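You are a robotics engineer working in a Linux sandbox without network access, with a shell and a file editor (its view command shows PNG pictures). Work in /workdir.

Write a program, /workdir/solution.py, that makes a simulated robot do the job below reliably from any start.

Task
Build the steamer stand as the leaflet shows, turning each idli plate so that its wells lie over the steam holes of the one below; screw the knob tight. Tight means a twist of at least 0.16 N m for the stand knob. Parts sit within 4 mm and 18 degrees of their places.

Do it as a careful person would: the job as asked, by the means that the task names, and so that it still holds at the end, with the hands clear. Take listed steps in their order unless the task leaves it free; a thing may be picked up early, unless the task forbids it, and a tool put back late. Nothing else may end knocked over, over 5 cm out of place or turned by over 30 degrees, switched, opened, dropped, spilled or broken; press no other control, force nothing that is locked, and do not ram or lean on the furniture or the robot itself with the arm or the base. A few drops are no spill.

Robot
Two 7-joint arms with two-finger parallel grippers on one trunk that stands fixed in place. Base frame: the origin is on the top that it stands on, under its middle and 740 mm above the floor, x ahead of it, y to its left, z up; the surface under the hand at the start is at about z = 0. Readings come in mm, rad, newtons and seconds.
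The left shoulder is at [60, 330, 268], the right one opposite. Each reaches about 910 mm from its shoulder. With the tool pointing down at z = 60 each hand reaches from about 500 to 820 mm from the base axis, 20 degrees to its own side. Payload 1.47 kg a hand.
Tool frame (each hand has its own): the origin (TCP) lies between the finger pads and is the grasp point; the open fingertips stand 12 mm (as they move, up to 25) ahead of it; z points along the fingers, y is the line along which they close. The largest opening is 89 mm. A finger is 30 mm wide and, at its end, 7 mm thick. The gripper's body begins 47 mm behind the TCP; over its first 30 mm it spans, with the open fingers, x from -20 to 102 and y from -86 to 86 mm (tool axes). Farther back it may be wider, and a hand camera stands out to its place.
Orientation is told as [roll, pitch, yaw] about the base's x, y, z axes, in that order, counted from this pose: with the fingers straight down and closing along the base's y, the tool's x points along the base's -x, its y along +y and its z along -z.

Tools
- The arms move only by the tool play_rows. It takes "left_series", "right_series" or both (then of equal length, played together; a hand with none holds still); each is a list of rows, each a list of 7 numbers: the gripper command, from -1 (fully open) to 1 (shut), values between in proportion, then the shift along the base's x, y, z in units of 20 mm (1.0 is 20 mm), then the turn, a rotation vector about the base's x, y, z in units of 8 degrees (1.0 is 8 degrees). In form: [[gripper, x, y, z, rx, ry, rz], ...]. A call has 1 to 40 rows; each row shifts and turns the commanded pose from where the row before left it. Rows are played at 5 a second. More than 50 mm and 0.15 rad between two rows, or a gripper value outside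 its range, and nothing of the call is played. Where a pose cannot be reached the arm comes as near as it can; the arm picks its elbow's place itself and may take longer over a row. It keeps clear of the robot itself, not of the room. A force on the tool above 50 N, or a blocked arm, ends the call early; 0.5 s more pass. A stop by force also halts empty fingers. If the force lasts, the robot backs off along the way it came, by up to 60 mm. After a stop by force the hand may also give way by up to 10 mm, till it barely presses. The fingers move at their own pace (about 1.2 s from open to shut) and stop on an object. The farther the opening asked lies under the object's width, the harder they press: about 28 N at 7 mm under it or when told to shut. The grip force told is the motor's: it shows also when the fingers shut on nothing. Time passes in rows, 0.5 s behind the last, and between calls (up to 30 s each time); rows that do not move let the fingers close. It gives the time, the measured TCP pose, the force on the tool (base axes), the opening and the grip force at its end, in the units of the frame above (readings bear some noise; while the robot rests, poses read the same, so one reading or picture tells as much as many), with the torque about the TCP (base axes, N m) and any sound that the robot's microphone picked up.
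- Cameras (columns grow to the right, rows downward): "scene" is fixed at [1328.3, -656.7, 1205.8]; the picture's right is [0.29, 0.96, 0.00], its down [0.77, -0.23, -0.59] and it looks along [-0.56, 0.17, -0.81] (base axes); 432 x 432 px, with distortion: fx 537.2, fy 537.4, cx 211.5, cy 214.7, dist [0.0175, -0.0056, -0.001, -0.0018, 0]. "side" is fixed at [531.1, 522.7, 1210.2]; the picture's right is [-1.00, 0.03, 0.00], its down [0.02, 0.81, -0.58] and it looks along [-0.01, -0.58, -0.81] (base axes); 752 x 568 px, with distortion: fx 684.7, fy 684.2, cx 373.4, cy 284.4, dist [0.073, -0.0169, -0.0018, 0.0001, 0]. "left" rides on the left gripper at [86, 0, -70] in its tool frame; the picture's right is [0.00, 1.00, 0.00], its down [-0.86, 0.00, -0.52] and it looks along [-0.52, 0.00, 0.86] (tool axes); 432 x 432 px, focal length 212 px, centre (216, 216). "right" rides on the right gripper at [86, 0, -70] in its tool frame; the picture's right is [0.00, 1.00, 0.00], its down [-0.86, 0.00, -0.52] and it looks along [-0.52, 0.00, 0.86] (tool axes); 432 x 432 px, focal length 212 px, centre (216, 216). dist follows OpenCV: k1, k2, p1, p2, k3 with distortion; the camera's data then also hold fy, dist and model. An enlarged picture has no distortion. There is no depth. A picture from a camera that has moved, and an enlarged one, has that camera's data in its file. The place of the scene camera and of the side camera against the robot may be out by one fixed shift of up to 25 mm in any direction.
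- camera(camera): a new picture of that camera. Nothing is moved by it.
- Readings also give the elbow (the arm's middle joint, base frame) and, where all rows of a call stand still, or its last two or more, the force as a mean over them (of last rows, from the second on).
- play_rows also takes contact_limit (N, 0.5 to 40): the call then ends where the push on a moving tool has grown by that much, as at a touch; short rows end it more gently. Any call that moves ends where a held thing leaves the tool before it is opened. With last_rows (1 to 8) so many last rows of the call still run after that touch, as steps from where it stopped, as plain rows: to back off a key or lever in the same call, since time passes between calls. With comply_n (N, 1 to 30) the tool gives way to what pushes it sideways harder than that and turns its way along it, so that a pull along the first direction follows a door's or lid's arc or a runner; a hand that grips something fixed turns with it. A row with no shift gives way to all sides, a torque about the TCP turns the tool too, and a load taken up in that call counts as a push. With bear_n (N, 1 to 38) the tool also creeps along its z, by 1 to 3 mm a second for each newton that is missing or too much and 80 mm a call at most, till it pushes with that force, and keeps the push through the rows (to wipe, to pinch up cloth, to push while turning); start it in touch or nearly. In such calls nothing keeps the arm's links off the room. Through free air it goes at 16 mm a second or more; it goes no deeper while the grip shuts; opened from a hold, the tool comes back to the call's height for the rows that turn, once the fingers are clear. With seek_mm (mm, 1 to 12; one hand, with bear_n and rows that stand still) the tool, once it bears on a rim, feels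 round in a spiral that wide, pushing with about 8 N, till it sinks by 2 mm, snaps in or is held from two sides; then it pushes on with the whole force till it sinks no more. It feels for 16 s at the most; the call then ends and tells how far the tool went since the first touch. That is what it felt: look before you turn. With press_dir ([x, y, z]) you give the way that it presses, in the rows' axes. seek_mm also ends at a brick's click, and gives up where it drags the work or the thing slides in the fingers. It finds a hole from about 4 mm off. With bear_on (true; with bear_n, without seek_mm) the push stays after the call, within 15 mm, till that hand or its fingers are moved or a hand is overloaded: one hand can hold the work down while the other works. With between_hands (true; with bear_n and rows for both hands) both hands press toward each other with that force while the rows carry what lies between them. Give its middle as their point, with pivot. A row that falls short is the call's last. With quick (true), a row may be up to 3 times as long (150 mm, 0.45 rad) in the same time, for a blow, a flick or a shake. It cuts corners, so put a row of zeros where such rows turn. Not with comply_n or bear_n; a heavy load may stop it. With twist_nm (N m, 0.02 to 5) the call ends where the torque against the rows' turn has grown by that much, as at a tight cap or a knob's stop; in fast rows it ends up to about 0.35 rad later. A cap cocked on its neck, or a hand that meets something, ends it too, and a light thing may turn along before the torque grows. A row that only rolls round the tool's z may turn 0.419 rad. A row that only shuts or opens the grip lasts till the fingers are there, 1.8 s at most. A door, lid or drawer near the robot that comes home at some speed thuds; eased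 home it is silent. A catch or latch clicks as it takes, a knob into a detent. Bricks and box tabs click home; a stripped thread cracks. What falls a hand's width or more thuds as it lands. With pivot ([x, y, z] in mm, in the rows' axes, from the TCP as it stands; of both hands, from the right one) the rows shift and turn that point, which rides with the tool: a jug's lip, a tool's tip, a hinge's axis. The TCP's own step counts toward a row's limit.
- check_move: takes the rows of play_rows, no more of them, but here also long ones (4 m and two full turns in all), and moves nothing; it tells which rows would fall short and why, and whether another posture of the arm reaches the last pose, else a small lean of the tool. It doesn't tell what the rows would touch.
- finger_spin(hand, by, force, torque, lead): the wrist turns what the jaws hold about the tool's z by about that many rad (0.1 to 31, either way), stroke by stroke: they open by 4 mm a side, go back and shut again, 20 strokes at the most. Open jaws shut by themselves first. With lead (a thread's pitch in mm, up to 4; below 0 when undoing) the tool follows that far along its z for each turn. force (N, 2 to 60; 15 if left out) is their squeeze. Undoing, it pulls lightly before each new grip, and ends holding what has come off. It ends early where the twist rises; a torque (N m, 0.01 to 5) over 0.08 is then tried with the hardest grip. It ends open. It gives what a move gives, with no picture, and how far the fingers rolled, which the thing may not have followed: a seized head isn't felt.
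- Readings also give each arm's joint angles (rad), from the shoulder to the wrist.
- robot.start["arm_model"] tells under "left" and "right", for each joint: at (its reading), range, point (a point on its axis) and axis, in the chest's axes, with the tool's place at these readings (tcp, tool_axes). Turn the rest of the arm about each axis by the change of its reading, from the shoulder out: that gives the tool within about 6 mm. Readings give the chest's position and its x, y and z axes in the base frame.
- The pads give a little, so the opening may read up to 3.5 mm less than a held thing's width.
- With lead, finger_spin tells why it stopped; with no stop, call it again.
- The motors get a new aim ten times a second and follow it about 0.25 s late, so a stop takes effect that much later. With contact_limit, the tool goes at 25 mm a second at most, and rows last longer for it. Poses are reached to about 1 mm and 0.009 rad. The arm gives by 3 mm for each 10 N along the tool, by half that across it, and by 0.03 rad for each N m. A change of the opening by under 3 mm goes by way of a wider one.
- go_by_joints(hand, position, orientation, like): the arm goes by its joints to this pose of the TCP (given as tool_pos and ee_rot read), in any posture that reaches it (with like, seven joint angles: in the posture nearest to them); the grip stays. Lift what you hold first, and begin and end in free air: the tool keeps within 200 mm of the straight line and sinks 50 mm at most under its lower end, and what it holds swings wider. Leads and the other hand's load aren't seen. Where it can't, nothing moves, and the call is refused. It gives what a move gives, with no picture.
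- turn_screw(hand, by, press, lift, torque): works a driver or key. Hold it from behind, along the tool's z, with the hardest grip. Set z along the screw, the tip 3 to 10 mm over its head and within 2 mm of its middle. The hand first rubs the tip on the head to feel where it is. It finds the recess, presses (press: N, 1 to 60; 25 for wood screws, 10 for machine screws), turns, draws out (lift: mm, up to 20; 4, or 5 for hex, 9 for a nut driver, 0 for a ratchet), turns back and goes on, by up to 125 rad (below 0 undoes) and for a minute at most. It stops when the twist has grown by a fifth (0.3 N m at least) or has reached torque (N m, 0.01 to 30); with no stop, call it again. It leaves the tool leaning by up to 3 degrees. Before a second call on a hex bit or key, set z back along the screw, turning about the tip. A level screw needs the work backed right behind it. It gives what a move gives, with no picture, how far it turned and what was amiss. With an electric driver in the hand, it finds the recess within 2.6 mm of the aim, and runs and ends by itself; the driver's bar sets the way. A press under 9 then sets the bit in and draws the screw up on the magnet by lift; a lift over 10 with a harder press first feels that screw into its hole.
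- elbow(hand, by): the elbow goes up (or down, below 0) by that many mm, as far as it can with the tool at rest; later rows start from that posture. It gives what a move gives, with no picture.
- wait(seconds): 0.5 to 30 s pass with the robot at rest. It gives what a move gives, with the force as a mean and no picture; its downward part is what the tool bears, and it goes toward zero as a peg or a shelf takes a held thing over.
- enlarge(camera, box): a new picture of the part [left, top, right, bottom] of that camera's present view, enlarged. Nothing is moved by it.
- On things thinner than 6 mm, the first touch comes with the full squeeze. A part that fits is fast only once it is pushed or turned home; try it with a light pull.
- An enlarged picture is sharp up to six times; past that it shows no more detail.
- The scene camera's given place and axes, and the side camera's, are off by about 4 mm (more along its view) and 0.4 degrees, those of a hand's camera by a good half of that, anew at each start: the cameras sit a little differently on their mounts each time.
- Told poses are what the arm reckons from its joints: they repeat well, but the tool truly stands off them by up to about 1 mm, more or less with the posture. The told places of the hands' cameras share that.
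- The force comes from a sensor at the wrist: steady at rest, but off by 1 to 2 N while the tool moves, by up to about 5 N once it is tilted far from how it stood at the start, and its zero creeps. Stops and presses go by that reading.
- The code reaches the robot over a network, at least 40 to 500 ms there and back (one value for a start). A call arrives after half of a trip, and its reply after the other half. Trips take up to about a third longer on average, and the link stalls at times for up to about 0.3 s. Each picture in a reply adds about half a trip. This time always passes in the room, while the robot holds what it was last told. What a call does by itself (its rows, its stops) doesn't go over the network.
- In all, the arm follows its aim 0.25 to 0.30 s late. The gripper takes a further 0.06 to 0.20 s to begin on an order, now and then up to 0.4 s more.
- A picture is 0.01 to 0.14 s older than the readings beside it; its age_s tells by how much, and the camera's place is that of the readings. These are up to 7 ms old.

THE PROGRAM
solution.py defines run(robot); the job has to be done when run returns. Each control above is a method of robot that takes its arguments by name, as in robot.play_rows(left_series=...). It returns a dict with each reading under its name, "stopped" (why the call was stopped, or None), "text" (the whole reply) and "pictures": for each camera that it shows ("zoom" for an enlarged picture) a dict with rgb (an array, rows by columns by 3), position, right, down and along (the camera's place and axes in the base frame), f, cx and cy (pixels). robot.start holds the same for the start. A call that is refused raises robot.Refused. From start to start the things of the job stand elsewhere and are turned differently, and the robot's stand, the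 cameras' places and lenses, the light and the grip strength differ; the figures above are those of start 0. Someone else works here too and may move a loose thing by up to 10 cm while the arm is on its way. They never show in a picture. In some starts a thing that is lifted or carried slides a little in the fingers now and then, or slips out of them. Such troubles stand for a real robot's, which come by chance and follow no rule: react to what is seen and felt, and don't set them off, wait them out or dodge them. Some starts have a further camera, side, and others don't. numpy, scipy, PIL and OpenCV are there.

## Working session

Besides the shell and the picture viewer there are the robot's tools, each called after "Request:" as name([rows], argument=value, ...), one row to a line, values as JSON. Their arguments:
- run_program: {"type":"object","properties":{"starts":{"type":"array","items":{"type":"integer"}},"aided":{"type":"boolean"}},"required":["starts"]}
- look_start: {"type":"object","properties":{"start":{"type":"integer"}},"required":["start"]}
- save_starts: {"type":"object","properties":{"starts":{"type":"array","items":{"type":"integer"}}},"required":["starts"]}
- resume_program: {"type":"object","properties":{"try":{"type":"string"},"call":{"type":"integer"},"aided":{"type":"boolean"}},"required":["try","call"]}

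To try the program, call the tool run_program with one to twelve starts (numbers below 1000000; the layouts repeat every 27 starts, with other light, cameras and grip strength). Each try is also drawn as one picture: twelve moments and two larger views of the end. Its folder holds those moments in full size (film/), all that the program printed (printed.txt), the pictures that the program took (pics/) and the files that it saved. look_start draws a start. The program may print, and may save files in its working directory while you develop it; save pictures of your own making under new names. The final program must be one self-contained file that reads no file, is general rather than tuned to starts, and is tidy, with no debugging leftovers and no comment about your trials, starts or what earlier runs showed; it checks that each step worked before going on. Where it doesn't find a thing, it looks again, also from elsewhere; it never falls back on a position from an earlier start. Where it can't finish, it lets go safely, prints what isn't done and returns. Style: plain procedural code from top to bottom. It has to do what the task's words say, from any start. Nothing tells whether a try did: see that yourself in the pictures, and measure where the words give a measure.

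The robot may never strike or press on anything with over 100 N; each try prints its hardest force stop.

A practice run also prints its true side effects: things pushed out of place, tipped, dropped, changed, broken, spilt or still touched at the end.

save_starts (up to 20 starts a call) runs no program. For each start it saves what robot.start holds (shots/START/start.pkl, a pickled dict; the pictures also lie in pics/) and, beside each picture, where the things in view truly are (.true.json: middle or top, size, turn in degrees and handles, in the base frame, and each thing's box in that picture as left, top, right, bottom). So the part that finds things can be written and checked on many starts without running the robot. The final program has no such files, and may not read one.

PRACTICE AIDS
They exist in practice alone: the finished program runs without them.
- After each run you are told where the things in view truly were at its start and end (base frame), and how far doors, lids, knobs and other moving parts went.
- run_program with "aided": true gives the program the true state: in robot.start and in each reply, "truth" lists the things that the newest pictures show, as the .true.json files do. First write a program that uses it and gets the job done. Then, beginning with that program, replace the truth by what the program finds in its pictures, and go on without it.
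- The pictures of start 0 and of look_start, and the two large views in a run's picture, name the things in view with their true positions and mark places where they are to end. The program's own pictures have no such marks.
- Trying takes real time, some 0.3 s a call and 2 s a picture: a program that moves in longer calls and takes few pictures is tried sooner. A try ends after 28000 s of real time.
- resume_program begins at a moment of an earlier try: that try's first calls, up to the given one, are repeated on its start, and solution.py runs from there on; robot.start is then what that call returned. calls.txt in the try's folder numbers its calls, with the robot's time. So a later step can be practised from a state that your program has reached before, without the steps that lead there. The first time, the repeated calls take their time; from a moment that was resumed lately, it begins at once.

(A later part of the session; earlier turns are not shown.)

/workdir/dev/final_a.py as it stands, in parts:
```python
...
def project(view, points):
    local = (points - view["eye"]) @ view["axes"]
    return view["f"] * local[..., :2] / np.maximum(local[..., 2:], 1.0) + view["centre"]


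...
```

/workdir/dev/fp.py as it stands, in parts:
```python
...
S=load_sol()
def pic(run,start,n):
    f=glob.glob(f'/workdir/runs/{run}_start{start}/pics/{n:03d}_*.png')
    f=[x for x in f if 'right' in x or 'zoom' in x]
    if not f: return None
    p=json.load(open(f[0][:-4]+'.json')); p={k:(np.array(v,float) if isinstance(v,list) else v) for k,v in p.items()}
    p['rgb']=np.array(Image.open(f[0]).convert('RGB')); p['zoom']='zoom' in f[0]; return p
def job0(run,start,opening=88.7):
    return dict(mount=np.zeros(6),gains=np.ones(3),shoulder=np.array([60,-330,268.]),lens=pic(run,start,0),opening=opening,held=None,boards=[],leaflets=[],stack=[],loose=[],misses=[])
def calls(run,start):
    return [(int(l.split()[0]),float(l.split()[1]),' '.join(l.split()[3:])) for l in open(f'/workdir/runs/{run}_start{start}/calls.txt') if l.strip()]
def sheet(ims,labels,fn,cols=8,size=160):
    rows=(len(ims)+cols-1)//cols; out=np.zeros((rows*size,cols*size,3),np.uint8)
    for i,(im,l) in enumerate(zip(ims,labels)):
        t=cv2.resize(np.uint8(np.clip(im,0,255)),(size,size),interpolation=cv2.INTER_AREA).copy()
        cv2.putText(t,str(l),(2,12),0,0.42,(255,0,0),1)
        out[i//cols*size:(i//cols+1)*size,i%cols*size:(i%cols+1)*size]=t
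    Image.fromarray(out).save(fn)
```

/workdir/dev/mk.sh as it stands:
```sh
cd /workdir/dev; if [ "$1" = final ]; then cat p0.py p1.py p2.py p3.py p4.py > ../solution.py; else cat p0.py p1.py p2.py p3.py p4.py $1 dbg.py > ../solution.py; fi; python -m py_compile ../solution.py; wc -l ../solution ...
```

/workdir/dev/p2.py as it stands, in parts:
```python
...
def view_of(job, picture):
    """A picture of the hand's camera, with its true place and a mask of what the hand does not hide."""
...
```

View /workdir/runs/031_start225/film.png

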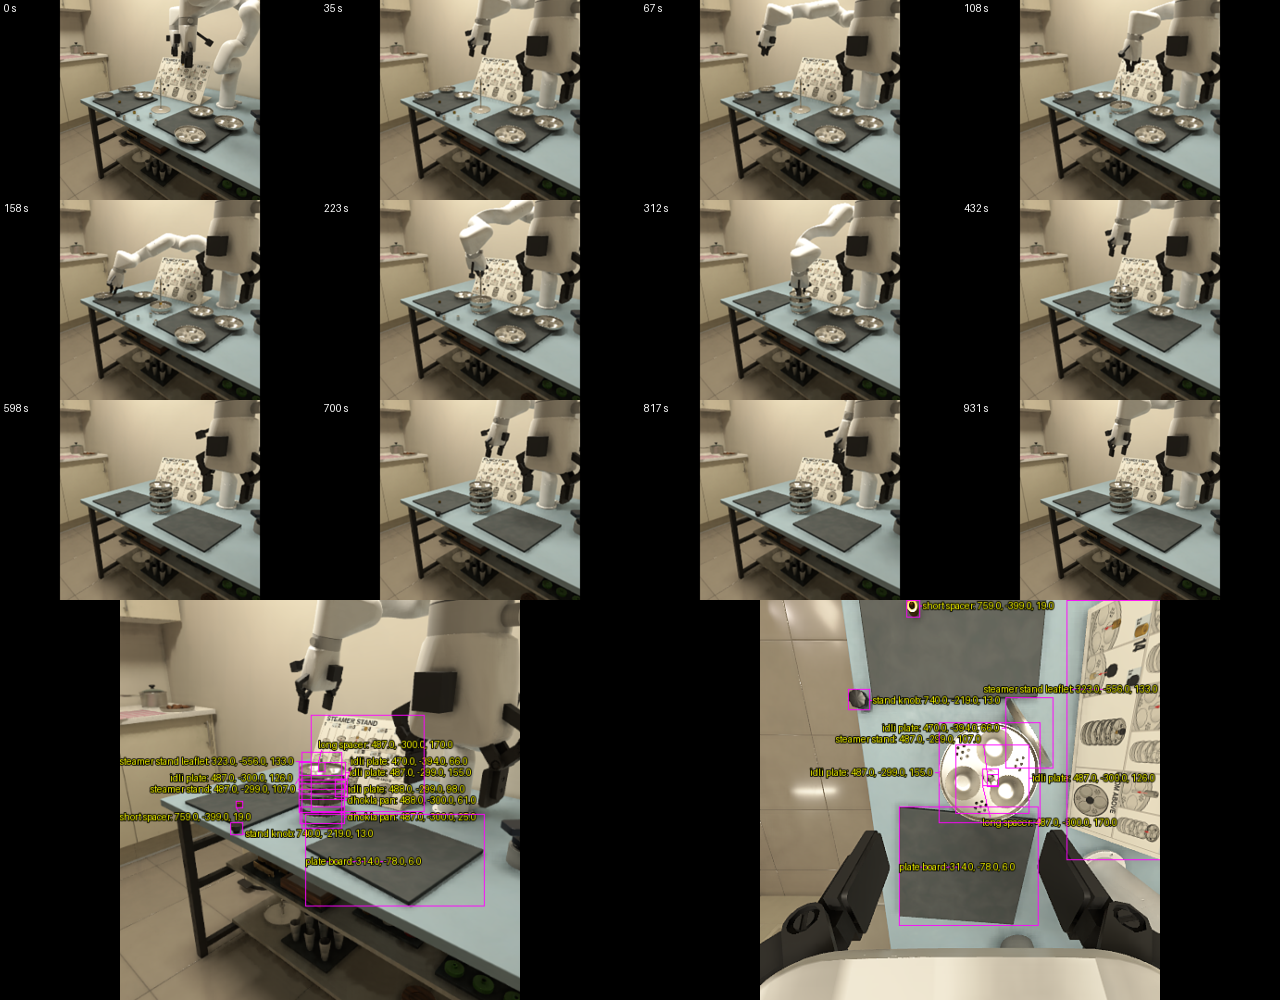

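```bash
cd /workdir && cp solution.py dev/good_031_final.py && cat dev/fp.py dev/t45.py && ls runs/031_start225 && ls runs/031_start225/film && sed -n 1,30p runs/031_start225/calls.txt
```

```text
# helpers for pictures of final-build runs
import sys, json, glob, os, numpy as np, cv2, importlib.util, pickle
from PIL import Image
def load_sol():
    src=''.join(open(f'/workdir/dev/p{i}.py').read() for i in range(5))
    import types; m=types.ModuleType('S'); exec(compile(src,'sol','exec'),m.__dict__); return m
S=load_sol()
def pic(run,start,n):
    f=glob.glob(f'/workdir/runs/{run}_start{start}/pics/{n:03d}_*.png')
    f=[x for x in f if 'right' in x or 'zoom' in x]
    if not f: return None
    p=json.load(open(f[0][:-4]+'.json')); p={k:(np.array(v,float) if isinstance(v,list) else v) for k,v in p.items()}
    p['rgb']=np.array(Image.open(f[0]).convert('RGB')); p['zoom']='zoom' in f[0]; return p
def job0(run,start,opening=88.7):
    return dict(mount=np.zeros(6),gains=np.ones(3),shoulder=np.array([60,-330,268.]),lens=pic(run,start,0),opening=opening,held=None,boards=[],leaflets=[],stack=[],loose=[],misses=[])
def calls(run,start):
    return [(int(l.split()[0]),float(l.split()[1]),' '.join(l.split()[3:])) for l in open(f'/workdir/runs/{run}_start{start}/calls.txt') if l.strip()]
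def sheet(ims,labels,fn,cols=8,size=160):
    rows=(len(ims)+cols-1)//cols; out=np.zeros((rows*size,cols*size,3),np.uint8)
    for i,(im,l) in enumerate(zip(ims,labels)):
        t=cv2.resize(np.uint8(np.clip(im,0,255)),(size,size),interpolation=cv2.INTER_AREA).copy()
        cv2.putText(t,str(l),(2,12),0,0.42,(255,0,0),1)
        out[i//cols*size:(i//cols+1)*size,i%cols*size:(i%cols+1)*size]=t
    Image.fromarray(out).save(fn)
from fp import *
run,start=sys.argv[1],int(sys.argv[2]); job=job0(run,start); ims=[];ls=[]
for n in range(int(sys.argv[3]),int(sys.argv[4])):
    p=pic(run,start,n)
    if p is None: continue
    v=S.view_of(job,p); print(n,'z' if p['zoom'] else 'W',v['pose'][0].round(),v['pose'][1][:,2].round(2),end=' | '); ims.append(p['rgb']);ls.append(n)
sheet(ims,ls,'/tmp/s45.png',6,200)
calls.txt
film
film.png
pics
printed.txt
solution.py
00_0s.png
01_35s.png
02_67s.png
03_108s.png
04_158s.png
05_223s.png
06_312s.png
07_432s.png
08_598s.png
09_700s.png
10_817s.png
11_931s.png
1 4.0 s play_rows
2 5.8 s go_by_joints
3 7.6 s go_by_joints
4 7.8 s camera
5 10.1 s go_by_joints
6 12.5 s go_by_joints
7 12.7 s camera
8 15.2 s go_by_joints
9 15.3 s camera
10 16.8 s go_by_joints
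11 16.9 s camera
12 17.1 s enlarge
13 18.5 s go_by_joints
14 18.6 s enlarge
15 20.2 s go_by_joints
16 20.3 s enlarge
17 23.5 s go_by_joints
18 23.6 s enlarge
19 27.0 s go_by_joints
20 27.1 s enlarge
21 29.1 s go_by_joints
22 29.2 s enlarge
23 31.4 s go_by_joints
24 31.6 s enlarge
25 33.6 s go_by_joints
26 33.8 s camera
27 34.0 s enlarge
28 34.7 s enlarge
29 35.3 s enlarge
30 35.9 s enlarge
```

```bash
cd /workdir/dev && awk '$2>440 && $2<560' ../runs/031_start225/calls.txt | tr '\n' '|'; echo; ls ../runs/031_start225/pics | grep png | wc -l; python - <<'E'
from fp import *
c=calls('031',225); n=0
for k,t,name in c:
    if name.startswith(('camera','enlarge')): n+=1
    if 440<t<520: print(k,t,name,n,end=' | ')
E
```

```text
315 440.3 s enlarge|316 440.9 s enlarge|317 441.5 s enlarge|318 442.1 s enlarge|319 442.7 s enlarge|320 443.3 s enlarge|321 445.4 s go_by_joints|322 445.5 s camera|323 445.8 s enlarge|324 446.7 s enlarge|325 447.3 s enlarge|326 448.0 s enlarge|327 448.7 s enlarge|328 449.4 s enlarge|329 450.0 s enlarge|330 450.6 s enlarge|331 451.2 s enlarge|332 451.8 s enlarge|333 452.4 s enlarge|334 453.0 s enlarge|335 453.6 s enlarge|336 454.1 s enlarge|337 454.7 s enlarge|338 455.4 s enlarge|339 456.0 s enlarge|340 457.9 s go_by_joints|341 459.5 s go_by_joints|342 459.8 s camera|343 460.1 s enlarge|344 460.9 s enlarge|345 461.6 s enlarge|346 464.0 s go_by_joints|347 464.1 s camera|348 464.4 s enlarge|349 466.6 s go_by_joints|350 466.7 s camera|351 469.1 s go_by_joints|352 469.2 s camera|353 471.3 s go_by_joints|354 471.4 s camera|355 471.8 s enlarge|356 474.9 s go_by_joints|357 475.0 s camera|358 477.8 s go_by_joints|359 477.9 s camera|360 481.1 s play_rows|361 483.3 s go_by_joints|362 483.4 s enlarge|363 485.6 s play_rows|364 488.1 s play_rows|365 489.5 s play_rows|366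 491.0 s play_rows|367 492.5 s play_rows|368 492.6 s enlarge|369 494.9 s go_by_joints|370 495.1 s enlarge|371 497.0 s play_rows|372 497.1 s enlarge|373 497.4 s enlarge|374 499.6 s play_rows|375 501.3 s play_rows|376 503.9 s play_rows|377 504.1 s enlarge|378 507.6 s play_rows|379 510.0 s play_rows|380 511.3 s play_rows|381 513.4 s play_rows|382 514.6 s go_by_joints|383 514.7 s enlarge|384 514.9 s enlarge|385 517.0 s play_rows|386 518.8 s go_by_joints|387 518.9 s enlarge|388 520.9 s play_rows|389 523.3 s play_rows|390 524.8 s play_rows|391 526.5 s play_rows|392 528.1 s play_rows|393 528.2 s enlarge|394 530.3 s go_by_joints|395 530.4 s enlarge|396 532.1 s play_rows|397 532.3 s enlarge|398 532.5 s enlarge|399 534.0 s play_rows|400 535.6 s play_rows|401 538.3 s play_rows|402 538.4 s enlarge|403 541.2 s play_rows|404 543.5 s play_rows|405 544.8 s play_rows|406 546.9 s play_rows|407 548.3 s go_by_joints|408 548.4 s enlarge|409 548.6 s enlarge|410 550.4 s play_rows|411 551.9 s go_by_joints|412 552.0 s camera|413 552.2 s enlarge|414 552.4 s enlarge|415 553.9 s go_by_joints|416 554.0 s camera|417 554.4 s enlarge|418 555.0 s enlarge|419 555.6 s enlarge|420 556.2 s enlarge|421 556.7 s enlarge|422 557.3 s enlarge|423 558.0 s enlarge|424 558.6 s enlarge|425 559.2 s enlarge|426 559.8 s enlarge|
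546
315 440.3 enlarge 139 | 316 440.9 enlarge 140 | 317 441.5 enlarge 141 | 318 442.1 enlarge 142 | 319 442.7 enlarge 143 | 320 443.3 enlarge 144 | 321 445.4 go_by_joints 144 | 322 445.5 camera 145 | 323 445.8 enlarge 146 | 324 446.7 enlarge 147 | 325 447.3 enlarge 148 | 326 448.0 enlarge 149 | 327 448.7 enlarge 150 | 328 449.4 enlarge 151 | 329 450.0 enlarge 152 | 330 450.6 enlarge 153 | 331 451.2 enlarge 154 | 332 451.8 enlarge 155 | 333 452.4 enlarge 156 | 334 453.0 enlarge 157 | 335 453.6 enlarge 158 | 336 454.1 enlarge 159 | 337 454.7 enlarge 160 | 338 455.4 enlarge 161 | 339 456.0 enlarge 162 | 340 457.9 go_by_joints 162 | 341 459.5 go_by_joints 162 | 342 459.8 camera 163 | 343 460.1 enlarge 164 | 344 460.9 enlarge 165 | 345 461.6 enlarge 166 | 346 464.0 go_by_joints 166 | 347 464.1 camera 167 | 348 464.4 enlarge 168 | 349 466.6 go_by_joints 168 | 350 466.7 camera 169 | 351 469.1 go_by_joints 169 | 352 469.2 camera 170 | 353 471.3 go_by_joints 170 | 354 471.4 camera 171 | 355 471.8 enlarge 172 | 356 474.9 go_by_joints 172 | 357 475.0 camera 173 | 358 477.8 go_by_joints 173 | 359 477.9 camera 174 | 360 481.1 play_rows 174 | 361 483.3 go_by_joints 174 | 362 483.4 enlarge 175 | 363 485.6 play_rows 175 | 364 488.1 play_rows 175 | 365 489.5 play_rows 175 | 366 491.0 play_rows 175 | 367 492.5 play_rows 175 | 368 492.6 enlarge 176 | 369 494.9 go_by_joints 176 | 370 495.1 enlarge 177 | 371 497.0 play_rows 177 | 372 497.1 enlarge 178 | 373 497.4 enlarge 179 | 374 499.6 play_rows 179 | 375 501.3 play_rows 179 | 376 503.9 play_rows 179 | 377 504.1 enlarge 180 | 378 507.6 play_rows 180 | 379 510.0 play_rows 180 | 380 511.3 play_rows 180 | 381 513.4 play_rows 180 | 382 514.6 go_by_joints 180 | 383 514.7 enlarge 181 | 384 514.9 enlarge 182 | 385 517.0 play_rows 182 | 386 518.8 go_by_joints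 182 | 387 518.9 enlarge 183 | 
```

```bash
cd /workdir/dev && awk '$2>385 && $2<441' ../runs/031_start225/calls.txt | tr '\n' '|'; echo; ls ../runs/031_start225/pics | grep png | sed -n '120,150p' | tr '\n' ' '
```

```text
270 386.9 s play_rows|271 389.1 s play_rows|272 390.9 s play_rows|273 393.3 s play_rows|274 394.5 s go_by_joints|275 394.6 s enlarge|276 394.8 s enlarge|277 396.1 s play_rows|278 398.2 s go_by_joints|279 400.2 s go_by_joints|280 400.4 s enlarge|281 402.6 s play_rows|282 405.0 s play_rows|283 406.5 s play_rows|284 408.1 s play_rows|285 409.6 s play_rows|286 409.7 s enlarge|287 412.0 s go_by_joints|288 414.4 s go_by_joints|289 416.5 s go_by_joints|290 417.4 s go_by_joints|291 419.3 s go_by_joints|292 419.4 s enlarge|293 419.6 s enlarge|294 423.1 s go_by_joints|295 425.3 s go_by_joints|296 425.4 s enlarge|297 425.7 s enlarge|298 428.2 s play_rows|299 431.7 s go_by_joints|300 431.8 s camera|301 432.1 s enlarge|302 432.3 s enlarge|303 433.6 s go_by_joints|304 433.7 s camera|305 434.2 s enlarge|306 434.8 s enlarge|307 435.4 s enlarge|308 436.1 s enlarge|309 436.8 s enlarge|310 437.4 s enlarge|311 437.9 s enlarge|312 438.6 s enlarge|313 439.2 s enlarge|314 439.7 s enlarge|315 440.3 s enlarge|316 440.9 s enlarge|
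308_zoom.png 315_zoom.png 316_zoom.png 320_zoom.png 327_zoom.png 333_zoom.png 334_zoom.png 337_zoom.png 338_zoom.png 342_right.png 343_zoom.png 344_zoom.png 346_right.png 347_zoom.png 348_zoom.png 349_zoom.png 350_zoom.png 351_zoom.png 352_zoom.png 353_zoom.png 354_zoom.png 355_zoom.png 356_zoom.png 357_zoom.png 358_zoom.png 359_zoom.png 360_zoom.png 361_zoom.png 362_zoom.png 364_right.png 365_zoom.png 
```

```bash
cd /workdir/dev && python t45.py 031 225 315 348
```

```text
315 z [ 486. -272.  295.] [ 0.02 -0.31 -0.95] | 316 z [ 486. -272.  295.] [ 0.02 -0.31 -0.95] | 320 z [132.   9. 159.] [ 0.  0. -1.] | 327 z [132.  10. 158.] [-0.01  0.   -1.  ] | 333 z [ 490. -326.  295.] [-0.02  0.3  -0.95] | 334 z [ 490. -326.  295.] [-0.02  0.3  -0.95] | 337 z [ 486. -273.  295.] [ 0.02 -0.31 -0.95] | 338 z [ 486. -274.  295.] [ 0.02 -0.31 -0.95] | 342 W [ 505. -264.  351.] [ 0.17 -0.17 -0.97] | 343 z [ 505. -264.  352.] [ 0.17 -0.17 -0.97] | 344 z [ 505. -264.  352.] [ 0.17 -0.17 -0.97] | 346 W [ 505. -264.  352.] [ 0.17 -0.17 -0.97] | 347 z [ 505. -264.  352.] [ 0.17 -0.17 -0.97] | 
```

View /tmp/s45.png

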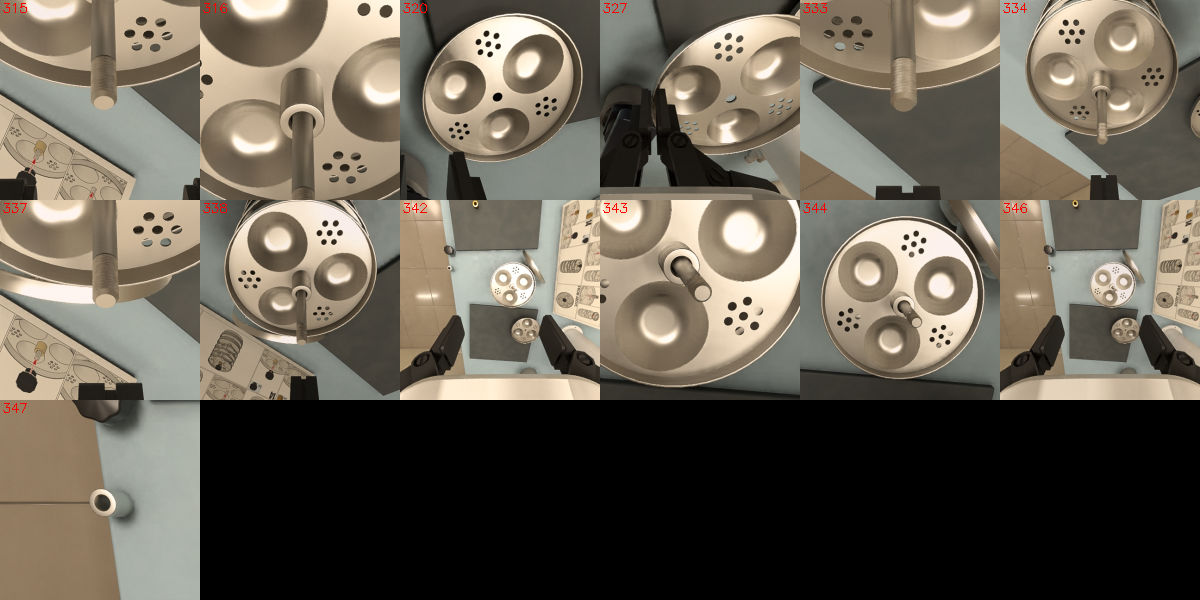

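```bash
cd /workdir && cat > solution.py <<'E'
def run(robot):
    s = robot.start
    print(s.get("stopped"))
    print(s.get("text", "")[:1500])
    robot.camera(camera="right")
    robot.camera(camera="scene")
E
```

```text
(no output)
```

Request:
resume_program(try="031_start225", call=290)

```text
start 225: the program ran to its end; ended at 418 s after 2 calls; force stops 0; side effects: none; picture: runs/032_start225/film.png
truly, at the start (base frame, mm): steamer stand middle [488.0, -297.0, 107.0], turned -153.0 degrees; dhokla pan middle [890.0, -514.0, 23.0], turned -52.0 degrees; short spacer middle [759.0, -399.0, 19.0], turned 162.0 degrees; dhokla pan middle [739.0, -663.0, 23.0], turned -75.0 degrees; long spacer middle [552.0, -192.0, 13.0], turned -65.0 degrees; idli plate middle [600.0, -502.0, 24.0], turned -173.0 degrees; long spacer middle [697.0, -168.0, 13.0], turned 153.0 degrees; idli plate middle [263.0, -196.0, 24.0], turned -52.0 degrees; long spacer middle [525.0, -81.0, 25.0], turned -43.0 degrees; idli plate middle [159.0, -53.0, 24.0], turned -138.0 degrees; long spacer middle [621.0, -163.0, 13.0], turned 5.0 degrees; idli plate middle [375.0, 50.0, 24.0], turned 127.0 degrees; short spacer middle [649.0, -250.0, 7.0], turned 143.0 degrees; stand knob middle [740.0, -219.0, 13.0], turned 27.0 degrees; steamer stand leaflet middle [323.0, -556.0, 133.0], turned 139.0 degrees; plate board middle [314.0, -78.0, 6.0], turned 130.0 degrees
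truly, at the end (base frame, mm): steamer stand middle [487.0, -299.0, 107.0], turned -154.0 degrees; dhokla pan middle [488.0, -300.0, 61.0], turned -57.0 degrees; short spacer middle [759.0, -399.0, 19.0], turned 162.0 degrees; dhokla pan middle [487.0, -300.0, 25.0], turned -75.0 degrees; long spacer middle [488.0, -299.0, 85.0], turned -57.0 degrees; idli plate middle [488.0, -299.0, 98.0], turned -179.0 degrees; long spacer middle [697.0, -168.0, 13.0], turned 153.0 degrees; idli plate middle [263.0, -196.0, 24.0], turned -52.0 degrees; long spacer middle [488.0, -299.0, 142.0], turned -40.0 degrees; idli plate middle [470.0, -394.0, 66.0], turned -178.0 degrees; long spacer middle [488.0, -299.0, 114.0], turned 1.0 degrees; idli plate middle [487.0, -300.0, 126.0], turned 125.0 degrees; short spacer middle [488.0, -300.0, 43.0], turned 136.0 degrees; stand knob middle [740.0, -219.0, 13.0], turned 27.0 degrees; steamer stand leaflet middle [323.0, -556.0, 133.0], turned 139.0 degrees; plate board middle [314.0, -78.0, 6.0], turned 130.0 degrees
stopped (right hand): the held thing left the tool; the commanded pose is now the measured one
clock: 417.4
left_tool_pos: [379.7, 378.7, 339.1]
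left_ee_rot: [0.005, 0.0, 0.602]
left_force: [-0.3, 0.4, 0.3]
left_ft_torque: [-0.03, -0.04, -0.02]
left_opening: 88.8
left_grasp_force: 0.0
left_joint angles: [0.337, -0.567, -0.354, 2.203, -0.192, 1.484, -2.487]
left_elbow: [-43.1, 386.2, 542.0]
right_tool_pos: [455.8, -331.6, 274.5]
right_ee_rot: [0.026, -0.01, 2.813]
right_force: [0.1, 0.3, 0.0]
right_ft_torque: [-0.04, 0.02, 0.0]
right_opening: 0.0
right_grasp_force: 23.1
right_joint angles: [0.007, -0.258, 0.002, 2.173, -0.021, 1.248, 0.342]
right_elbow: [36.0, -330.1, 565.0]
chest position: [-0.0, 0.1, 267.9]
chest axes: [[1.0, 0.0, 0.0], [0.0, 1.0, 0.0], [0.0, 0.0, 1.0]]
stopped (right hand): the held thing left the tool; the commanded pose is now the measured one
```

```bash
cd /workdir && sh dev/mk.sh final && cmp solution.py dev/good_031_final.py && cmp solution.py runs/031_start225/solution.py && echo restored; cd dev; cat t36.py; ls ../runs | sed 's/_start.*//' | uniq -c | tr '\n' ';'; echo; for r in $(ls ../runs | sed 's/_start.*//' | uniq); do if ls ../runs/${r}_start*/log.pkl >/dev/null 2>&1; then echo "== $r"; timeout 100 python t36.py $r 2>&1 | cut -c1-220 | tail -12; fi; done
```

```text
1563 ../solution.py
restored
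from lg import *
import collections
f1=lambda v:'('+','.join(f'{x:.0f}' for x in v)+')'
N=collections.Counter()
for run in map(int,sys.argv[1:]):
  for L in logs(run):
    takes=L.fns('take')
    for i,e in enumerate(takes):
        g=e['args'][1]; t=g['thing']; lean=round(np.degrees(np.arccos(min(1,-g['pose'][1][2,2]))))
        end=min([x['n'] for x in L.fns('let_go','take') if x['n']>e['n']]+[max(L.calls)])
        ops=[(n,L.calls[n]['out']) for n in range(e['n']+3,end+1) if 'right_opening' in L.calls[n]['out']]
        N[t['kind'],lean//10*10]+=1
        z=[(n,o) for n,o in ops if o['right_opening']<1]
        if not z and e['out']: continue
        nx=[x for x in L.fns('fetch') if x['n']>e['n']]
        new=[u for u in nx[0]['job']['loose'] if u['kind']==t['kind'] and all(apart(u['pos'],w['pos'])>6 for w in e['job']['loose'] if apart(w['pos'],t['pos'])>3)] if nx else []
        what='blocked' if not z else 'EMPTY' if z[0][0]==e['n']+3 else f"LOST at +{z[0][0]-e['n']-3} {L.calls[z[0][0]]['name'][:4]}"
        print(run,L.name,e['n'],t['kind'],f1(middle(t)),'lean',lean,'hold',f1(middle(to_tool(g['pose'],t))),what,'-> found',[(round(float(apart(u['pos'],t['pos']))),round(tilt_of(u))) for u in new])
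print(sorted(N.items()))
      1 003;      1 004;      1 005;      3 006;      4 007;     10 008;     12 009;      1 010;      3 011;      6 012;      1 013;      1 014;      2 015;      1 016;      1 017;      1 018;      6 019;     10 020;     12 021;      1 022;     12 023;     12 024;      1 025;      1 026;     12 027;      1 028;      1 029;     12 030;     12 031;      1 032;
== 006
Traceback (most recent call last):
  File "/workdir/dev/t36.py", line 6, in <module>
    for L in logs(run):
             ~~~~^^^^^
  File "/workdir/dev/lg.py", line 28, in logs
    def logs(run,only=None): return [Log(d) for d in sorted(glob.glob(f'../runs/{run:03d}_start*'),key=lambda d:int(d.split('start')[-1])) if os.path.exists(d+'/log.pkl') and (not only or int(d.split('start')[-1]) in onl
                                     ~~~^^^
  File "/workdir/dev/lg.py", line 6, in __init__
    s.dir=d; s.name=d.split('start')[-1]; o=pickle.load(open(d+'/log.pkl','rb')); s.log,s.start,s.end=o['log'],o['start'],o['job']
                                                                                                      ~^^^^^^^
TypeError: tuple indices must be integers or slices, not str
== 008
Traceback (most recent call last):
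  File "/workdir/dev/t36.py", line 6, in <module>
    for L in logs(run):
             ~~~~^^^^^
  File "/workdir/dev/lg.py", line 28, in logs
    def logs(run,only=None): return [Log(d) for d in sorted(glob.glob(f'../runs/{run:03d}_start*'),key=lambda d:int(d.split('start')[-1])) if os.path.exists(d+'/log.pkl') and (not only or int(d.split('start')[-1]) in onl
                                     ~~~^^^
  File "/workdir/dev/lg.py", line 6, in __init__
    s.dir=d; s.name=d.split('start')[-1]; o=pickle.load(open(d+'/log.pkl','rb')); s.log,s.start,s.end=o['log'],o['start'],o['job']
                                                                                                      ~^^^^^^^
TypeError: tuple indices must be integers or slices, not str
== 009
[]
== 010
[]
== 011
11 84 223 long (416,-434,13) lean 22 hold (-4,0,25) LOST at +1 play -> found [(37, 90)]
11 92 208 idli (596,-463,29) lean 0 hold (-0,67,27) LOST at +13 play -> found []
11 92 250 long (649,-346,25) lean 33 hold (6,-0,21) EMPTY -> found [(59, 0)]
[(('idli', 0), 3), (('long', 20), 3), (('long', 30), 1), (('long', 40), 2), (('pan', 10), 5), (('short', 40), 3)]
== 012
12 81 57 pan (676,-725,22) lean 16 hold (-0,66,30) LOST at +2 play -> found [(3, 0)]
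12 81 198 long (404,-480,13) lean 40 hold (6,-0,22) LOST at +2 play -> found [(67, 90)]
12 84 299 long (340,33,25) lean 32 hold (4,0,22) EMPTY -> found [(54, 0)]
12 88 578 long (453,-78,21) lean 15 hold (-2,-0,23) LOST at +48 play -> found [(39, 90)]
12 93 65 pan (722,-683,23) lean 8 hold (0,66,30) blocked -> found [(2, 0)]
12 93 299 long (671,-208,13) lean 24 hold (-2,-0,23) LOST at +2 play -> found [(23, 0)]
12 93 385 long (689,-428,25) lean 0 hold (0,0,22) EMPTY -> found [(93, 0)]
[(('idli', 0), 15), (('idli', 10), 1), (('long', 0), 2), (('long', 10), 22), (('long', 20), 7), (('long', 30), 7), (('long', 40), 10), (('pan', 0), 7), (('pan', 10), 5), (('pan', 20), 2), (('short', 40), 6)]
== 013
[(('idli', 0), 1), (('knob', 0), 1), (('long', 0), 1), (('long', 10), 2), (('short', 0), 1)]
== 014
[]
== 015
[(('idli', 0), 7), (('idli', 10), 1), (('knob', 0), 2), (('long', 0), 2), (('long', 10), 1), (('long', 20), 1), (('long', 30), 1), (('long', 40), 3), (('pan', 0), 2), (('pan', 10), 2), (('short', 0), 1), (('short', 10), 
== 016
[]
== 017
[]
== 018
[]
== 019
19 109 81 short (435,-212,19) lean 40 hold (12,0,23) EMPTY -> found [(90, 0)]
[(('idli', 0), 22), (('idli', 10), 2), (('knob', 0), 4), (('knob', 10), 1), (('long', 0), 4), (('long', 10), 4), (('long', 20), 5), (('long', 30), 8), (('long', 40), 4), (('pan', 0), 6), (('pan', 10), 4), (('pan', 20), 2
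== 020
20 137 129 long (432,-351,13) lean 40 hold (6,-0,22) LOST at +1 play -> found [(3, 0)]
20 142 83 short (693,-248,7) lean 40 hold (12,0,23) EMPTY -> found [(57, 0)]
20 149 208 idli (327,21,25) lean 0 hold (0,68,27) EMPTY -> found [(75, 1)]
20 152 68 pan (723,-719,24) lean 8 hold (0,66,30) LOST at +2 play -> found [(4, 0)]
20 154 327 idli (151,-148,21) lean 4 hold (-0,66,40) LOST at +15 play -> found []
[(('idli', 0), 37), (('idli', 10), 4), (('knob', 0), 10), (('knob', 10), 1), (('knob', 20), 1), (('knob', 30), 1), (('long', 0), 7), (('long', 10), 2), (('long', 20), 9), (('long', 30), 11), (('long', 40), 11), (('long',
== 021
21 167 279 idli (293,-10,25) lean 1 hold (0,68,27) EMPTY -> found [(51, 0)]
21 172 181 long (644,-167,13) lean 32 hold (0,0,24) EMPTY -> found [(91, 0)]
21 175 341 short (666,-225,7) lean 0 hold (0,0,22) EMPTY -> found [(65, 0)]
21 182 302 long (808,-355,13) lean 15 hold (0,0,22) EMPTY -> found [(83, 0)]
21 184 160 idli (320,33,25) lean 0 hold (0,68,27) EMPTY -> found [(63, 0)]
[(('idli', 0), 48), (('idli', 10), 3), (('knob', 0), 12), (('long', 0), 9), (('long', 10), 3), (('long', 20), 12), (('long', 30), 13), (('long', 40), 13), (('pan', 0), 11), (('pan', 10), 10), (('pan', 20), 3), (('short',
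== 022
[]
== 023
23 162 200 idli (407,-203,26) lean 0 hold (-0,68,27) LOST at +1 play -> found [(3, 0)]
23 164 104 pan (872,-469,23) lean 14 hold (0,64,38) EMPTY -> found [(97, 0)]
23 164 196 idli (628,-444,26) lean 0 hold (0,68,27) LOST at +2 play -> found [(30, 1)]
23 164 267 long (586,-128,13) lean 32 hold (-0,0,24) LOST at +2 play -> found [(11, 90)]
23 164 411 long (735,-391,25) lean 0 hold (0,-0,22) LOST at +1 play -> found [(13, 0)]
23 166 312 idli (591,-479,24) lean 0 hold (0,68,27) EMPTY -> found [(98, 1)]
23 168 140 short (517,-131,19) lean 40 hold (12,-0,23) LOST at +1 play -> found []
23 168 497 idli (181,-149,25) lean 0 hold (0,68,27) LOST at +4 go_b -> found [(78, 1)]
23 174 75 pan (723,-683,23) lean 8 hold (0,66,30) LOST at +2 play -> found [(4, 0)]
23 174 124 pan (725,-687,23) lean 8 hold (-0,66,30) LOST at +1 play -> found [(1, 0)]
23 188 307 idli (223,-159,26) lean 0 hold (0,68,27) LOST at +4 go_b -> found [(223, 1)]
[(('idli', 0), 48), (('idli', 10), 5), (('knob', 0), 11), (('knob', 10), 2), (('knob', 30), 1), (('long', 0), 10), (('long', 10), 6), (('long', 20), 10), (('long', 30), 13), (('long', 40), 12), (('pan', 0), 15), (('pan',
== 027
27 191 237 idli (626,-444,25) lean 0 hold (0,68,27) EMPTY -> found [(73, 0)]
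27 191 334 idli (638,-516,25) lean 0 hold (0,68,27) LOST at +2 play -> found [(33, 1)]
27 191 369 idli (143,-113,24) lean 11 hold (0,68,27) LOST at +2 play -> found [(59, 0)]
27 202 109 pan (892,-521,23) lean 19 hold (-0,62,46) blocked -> found [(93, 0)]
27 206 285 long (656,-197,13) lean 0 hold (0,-0,22) LOST at +1 play -> found [(11, 0)]
27 210 165 idli (513,-11,25) lean 1 hold (-0,68,27) LOST at +1 play -> found [(4, 0)]
27 210 241 long (694,-183,13) lean 32 hold (4,0,24) EMPTY -> found [(59, 0)]
[(('idli', 0), 48), (('idli', 10), 4), (('knob', 0), 12), (('knob', 10), 1), (('long', 0), 11), (('long', 10), 2), (('long', 20), 10), (('long', 30), 17), (('long', 40), 8), (('long', 50), 2), (('pan', 0), 12), (('pan', 
== 030
30 191 53 pan (722,-653,23) lean 8 hold (0,66,30) LOST at +2 play -> found [(2, 0)]
30 212 225 idli (631,-551,26) lean 0 hold (-0,68,27) EMPTY -> found [(100, 2)]
30 215 216 idli (343,-13,26) lean 0 hold (-0,68,27) LOST at +1 play -> found [(7, 0)]
30 217 60 pan (684,-741,24) lean 8 hold (0,66,30) EMPTY -> found [(96, 0)]
30 218 263 idli (361,-181,25) lean 0 hold (-0,68,27) LOST at +2 play -> found [(1, 1)]
30 221 256 idli (292,-11,27) lean 0 hold (-0,68,27) EMPTY -> found [(85, 1)]
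[(('idli', 0), 47), (('idli', 10), 5), (('knob', 0), 12), (('knob', 10), 1), (('long', 0), 7), (('long', 10), 5), (('long', 20), 11), (('long', 30), 12), (('long', 40), 13), (('pan', 0), 15), (('pan', 10), 9), (('pan', 2
```

```bash
cd /workdir/dev && ls | tr '\n' ' '; echo; cat dbg.py; for f in $(grep -l "def run" *.py | grep -v -E "^(p4|good|dbg)"); do echo "== $f $(wc -l < $f)"; done
```

```text
b1.py b2.py base.py before_tidy.py cal8.pkl dbg.py dry.txt e1.py e2.py e3.py e4.py e5.py e6.py e7.py final_a.py fp.py good_020.py good_023_dbg.py good_030_dbg.py good_031_final.py kin0.py lg.py list.py mk.sh p0.py p1.py p2.py p3.py p4.py p4_old.py pics.py res.py rs.py sheet.py st.py t1.py t10.py t11.py t12.py t13.py t14.py t15.py t16.py t17.py t2.py t20.py t21.py t22.py t23.py t24.py t25.py t26.py t27.py t28.py t29.py t3.py t30.py t31.py t32.py t33.py t34.py t35.py t36.py t37.py t4.py t40.py t41.py t42.py t43.py t44.py t45.py t46.py t47.py t48.py t49.py t5.py t50.py t51.py t52.py t53.py t54.py t6.py t7.py t8.py t9.py t9b.py t9c.py tr.py truth.py tv.py util.py v8.py wide.pkl 

# ======== development wrapper (not part of the final program)
import pickle as _pk, time as _tm, traceback as _tb
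_LOG=[]; _ST={'clock':0,'truth':None,'n':0,'pic':0}
def _slim(x,d=0):
    if isinstance(x,dict):
        if 'robot' in x: return 'job'
        return {k:_slim(v,d+1) for k,v in x.items() if k not in('rgb','clear','pictures','arm_model')}
    if isinstance(x,(list,tuple)): return [_slim(v,d+1) for v in x]
    return x
def _state(job): return _slim({k:v for k,v in job.items() if k not in('robot','arm','lens')})
class _Robot:
    def __init__(s,r): s.r=r; s.start=r.start; s.Refused=r.Refused
    def __getattr__(s,name):
        def call(**kw):
            _ST['n']+=1
            try: o=getattr(s.r,name)(**kw)
            except s.Refused as x: print(_ST['n'],'refused',name,str(x)[:150]); _LOG.append(dict(t='call',n=_ST['n'],clock=_ST['clock'],name=name,kw=kw,out={})); raise
            if 'clock' in o: _ST['clock']=o['clock']
            e=dict(t='call',n=_ST['n'],clock=_ST['clock'],name=name,kw=kw,out=_slim(o))
            for p in o.get('pictures',{}).values():
                p['id']=_ST['n']; e['pic']={**_slim(p),'png':cv2.imencode('.png',p['rgb'],[cv2.IMWRITE_PNG_COMPRESSION,1])[1]}
            _LOG.append(e); return o
        return call
def _wrap(name):
    f=globals()[name]
    def g(*a,**k):
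        t=_tm.process_time(); e=dict(t='fn',name=name,n=_ST['n'],clock=_ST['clock'],args=_slim(a),kw=_slim(k))
        if a and isinstance(a[0],dict) and 'robot' in a[0]: e['job']=_state(a[0]); _ST['job']=a[0]
        _LOG.append(e); o=f(*a,**k); e.update(out=_slim(o),cpu=_tm.process_time()-t,end=_ST['n']); return o
    globals()[name]=g
_vo=view_of
def view_of(job,p): return {**_vo(job,p),'id':p.get('id'),'opening':job['opening']}
for _n in 'disc_in small_part_in rod_in fitted travel find_stand calibrate survey find_parts find_fixtures fetch plan_grasp look_again take measure_held thread slide_down put_on_rod plan_threading sight_rod set_down screw_knob inspect part_on_seat add_part make_room rise let_go find_strays tighten stroke start_knob knob_in sight_knob twist_home look_round'.split():
    if _n in globals(): _wrap(_n)
_run=run
def run(robot):
    try: _run(_Robot(robot))
    except BaseException: print(_tb.format_exc()[-900:])
    print(' '.join(f"{e['n']}{e['name'][:6]}" for e in _LOG if e['t']=='fn' and (e['name'] in('survey','set_down') or (e.get('out') is False and e['name'] not in('stroke','rise','travel')))))
    print('clock',_ST['clock'],'calls',_ST['n'],'cpu',round(_tm.process_time()))
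    _pk.dump(dict(log=_LOG,start=robot.start,job=_state(_ST['job'])),open('log.pkl','wb'))
== before_tidy.py 1526
== e1.py 29
== e2.py 50
== e3.py 43
== e4.py 60
== e5.py 22
== e6.py 7
== e7.py 10
== final_a.py 1540
== res.py 13
== rs.py 14
== t51.py 17
```

```bash
cd /workdir/dev && cat > t60.py <<'E'
from fp import *
run,start='031',225; job=job0(run,start); ims=[];ls=[]
for n in range(340,560):
    p=pic(run,start,n)
    if p is None or p['zoom']: continue
    v=S.view_of(job,p); u=S.project(v,np.array([470,-394,66.]))
    if not (0<u[0]<432 and 0<u[1]<400): continue
    print(n,v['eye'].round(),u.round(),end=' | ')
    ims.append(cv2.getRectSubPix(p['rgb'],(160,160),tuple(map(float,u))));ls.append(n)
sheet(ims[:12],ls,'/tmp/s60.png',4,300)
E
python t60.py
```

```text
342 [ 552. -311.  440.] [284. 149.] | 346 [ 552. -311.  440.] [284. 149.] | 385 [ 743. -502.  440.] [275. 331.] | 390 [ 708. -621.  440.] [219. 381.] | 393 [ 736. -323.  440.] [343. 251.] | 395 [ 523. -494.  441.] [197. 213.] | 397 [ 411. -282.  440.] [240.  66.] | 400 [ 545. -135.  440.] [373.  58.] | 458 [ 552. -310.  440.] [284. 150.] | 462 [ 547. -250.  440.] [311. 120.] | 500 [ 737. -441.  440.] [297. 308.] | 503 [ 701. -562.  440.] [241. 357.] | 506 [ 730. -264.  440.] [367. 224.] | 508 [ 519. -435.  440.] [218. 187.] | 511 [ 405. -223.  440.] [268.  29.] | 514 [539. -74. 440.] [406.  20.] | 522 [ 552. -311.  440.] [286. 148.] | 526 [ 517. -359.  440.] [249. 156.] | 
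```

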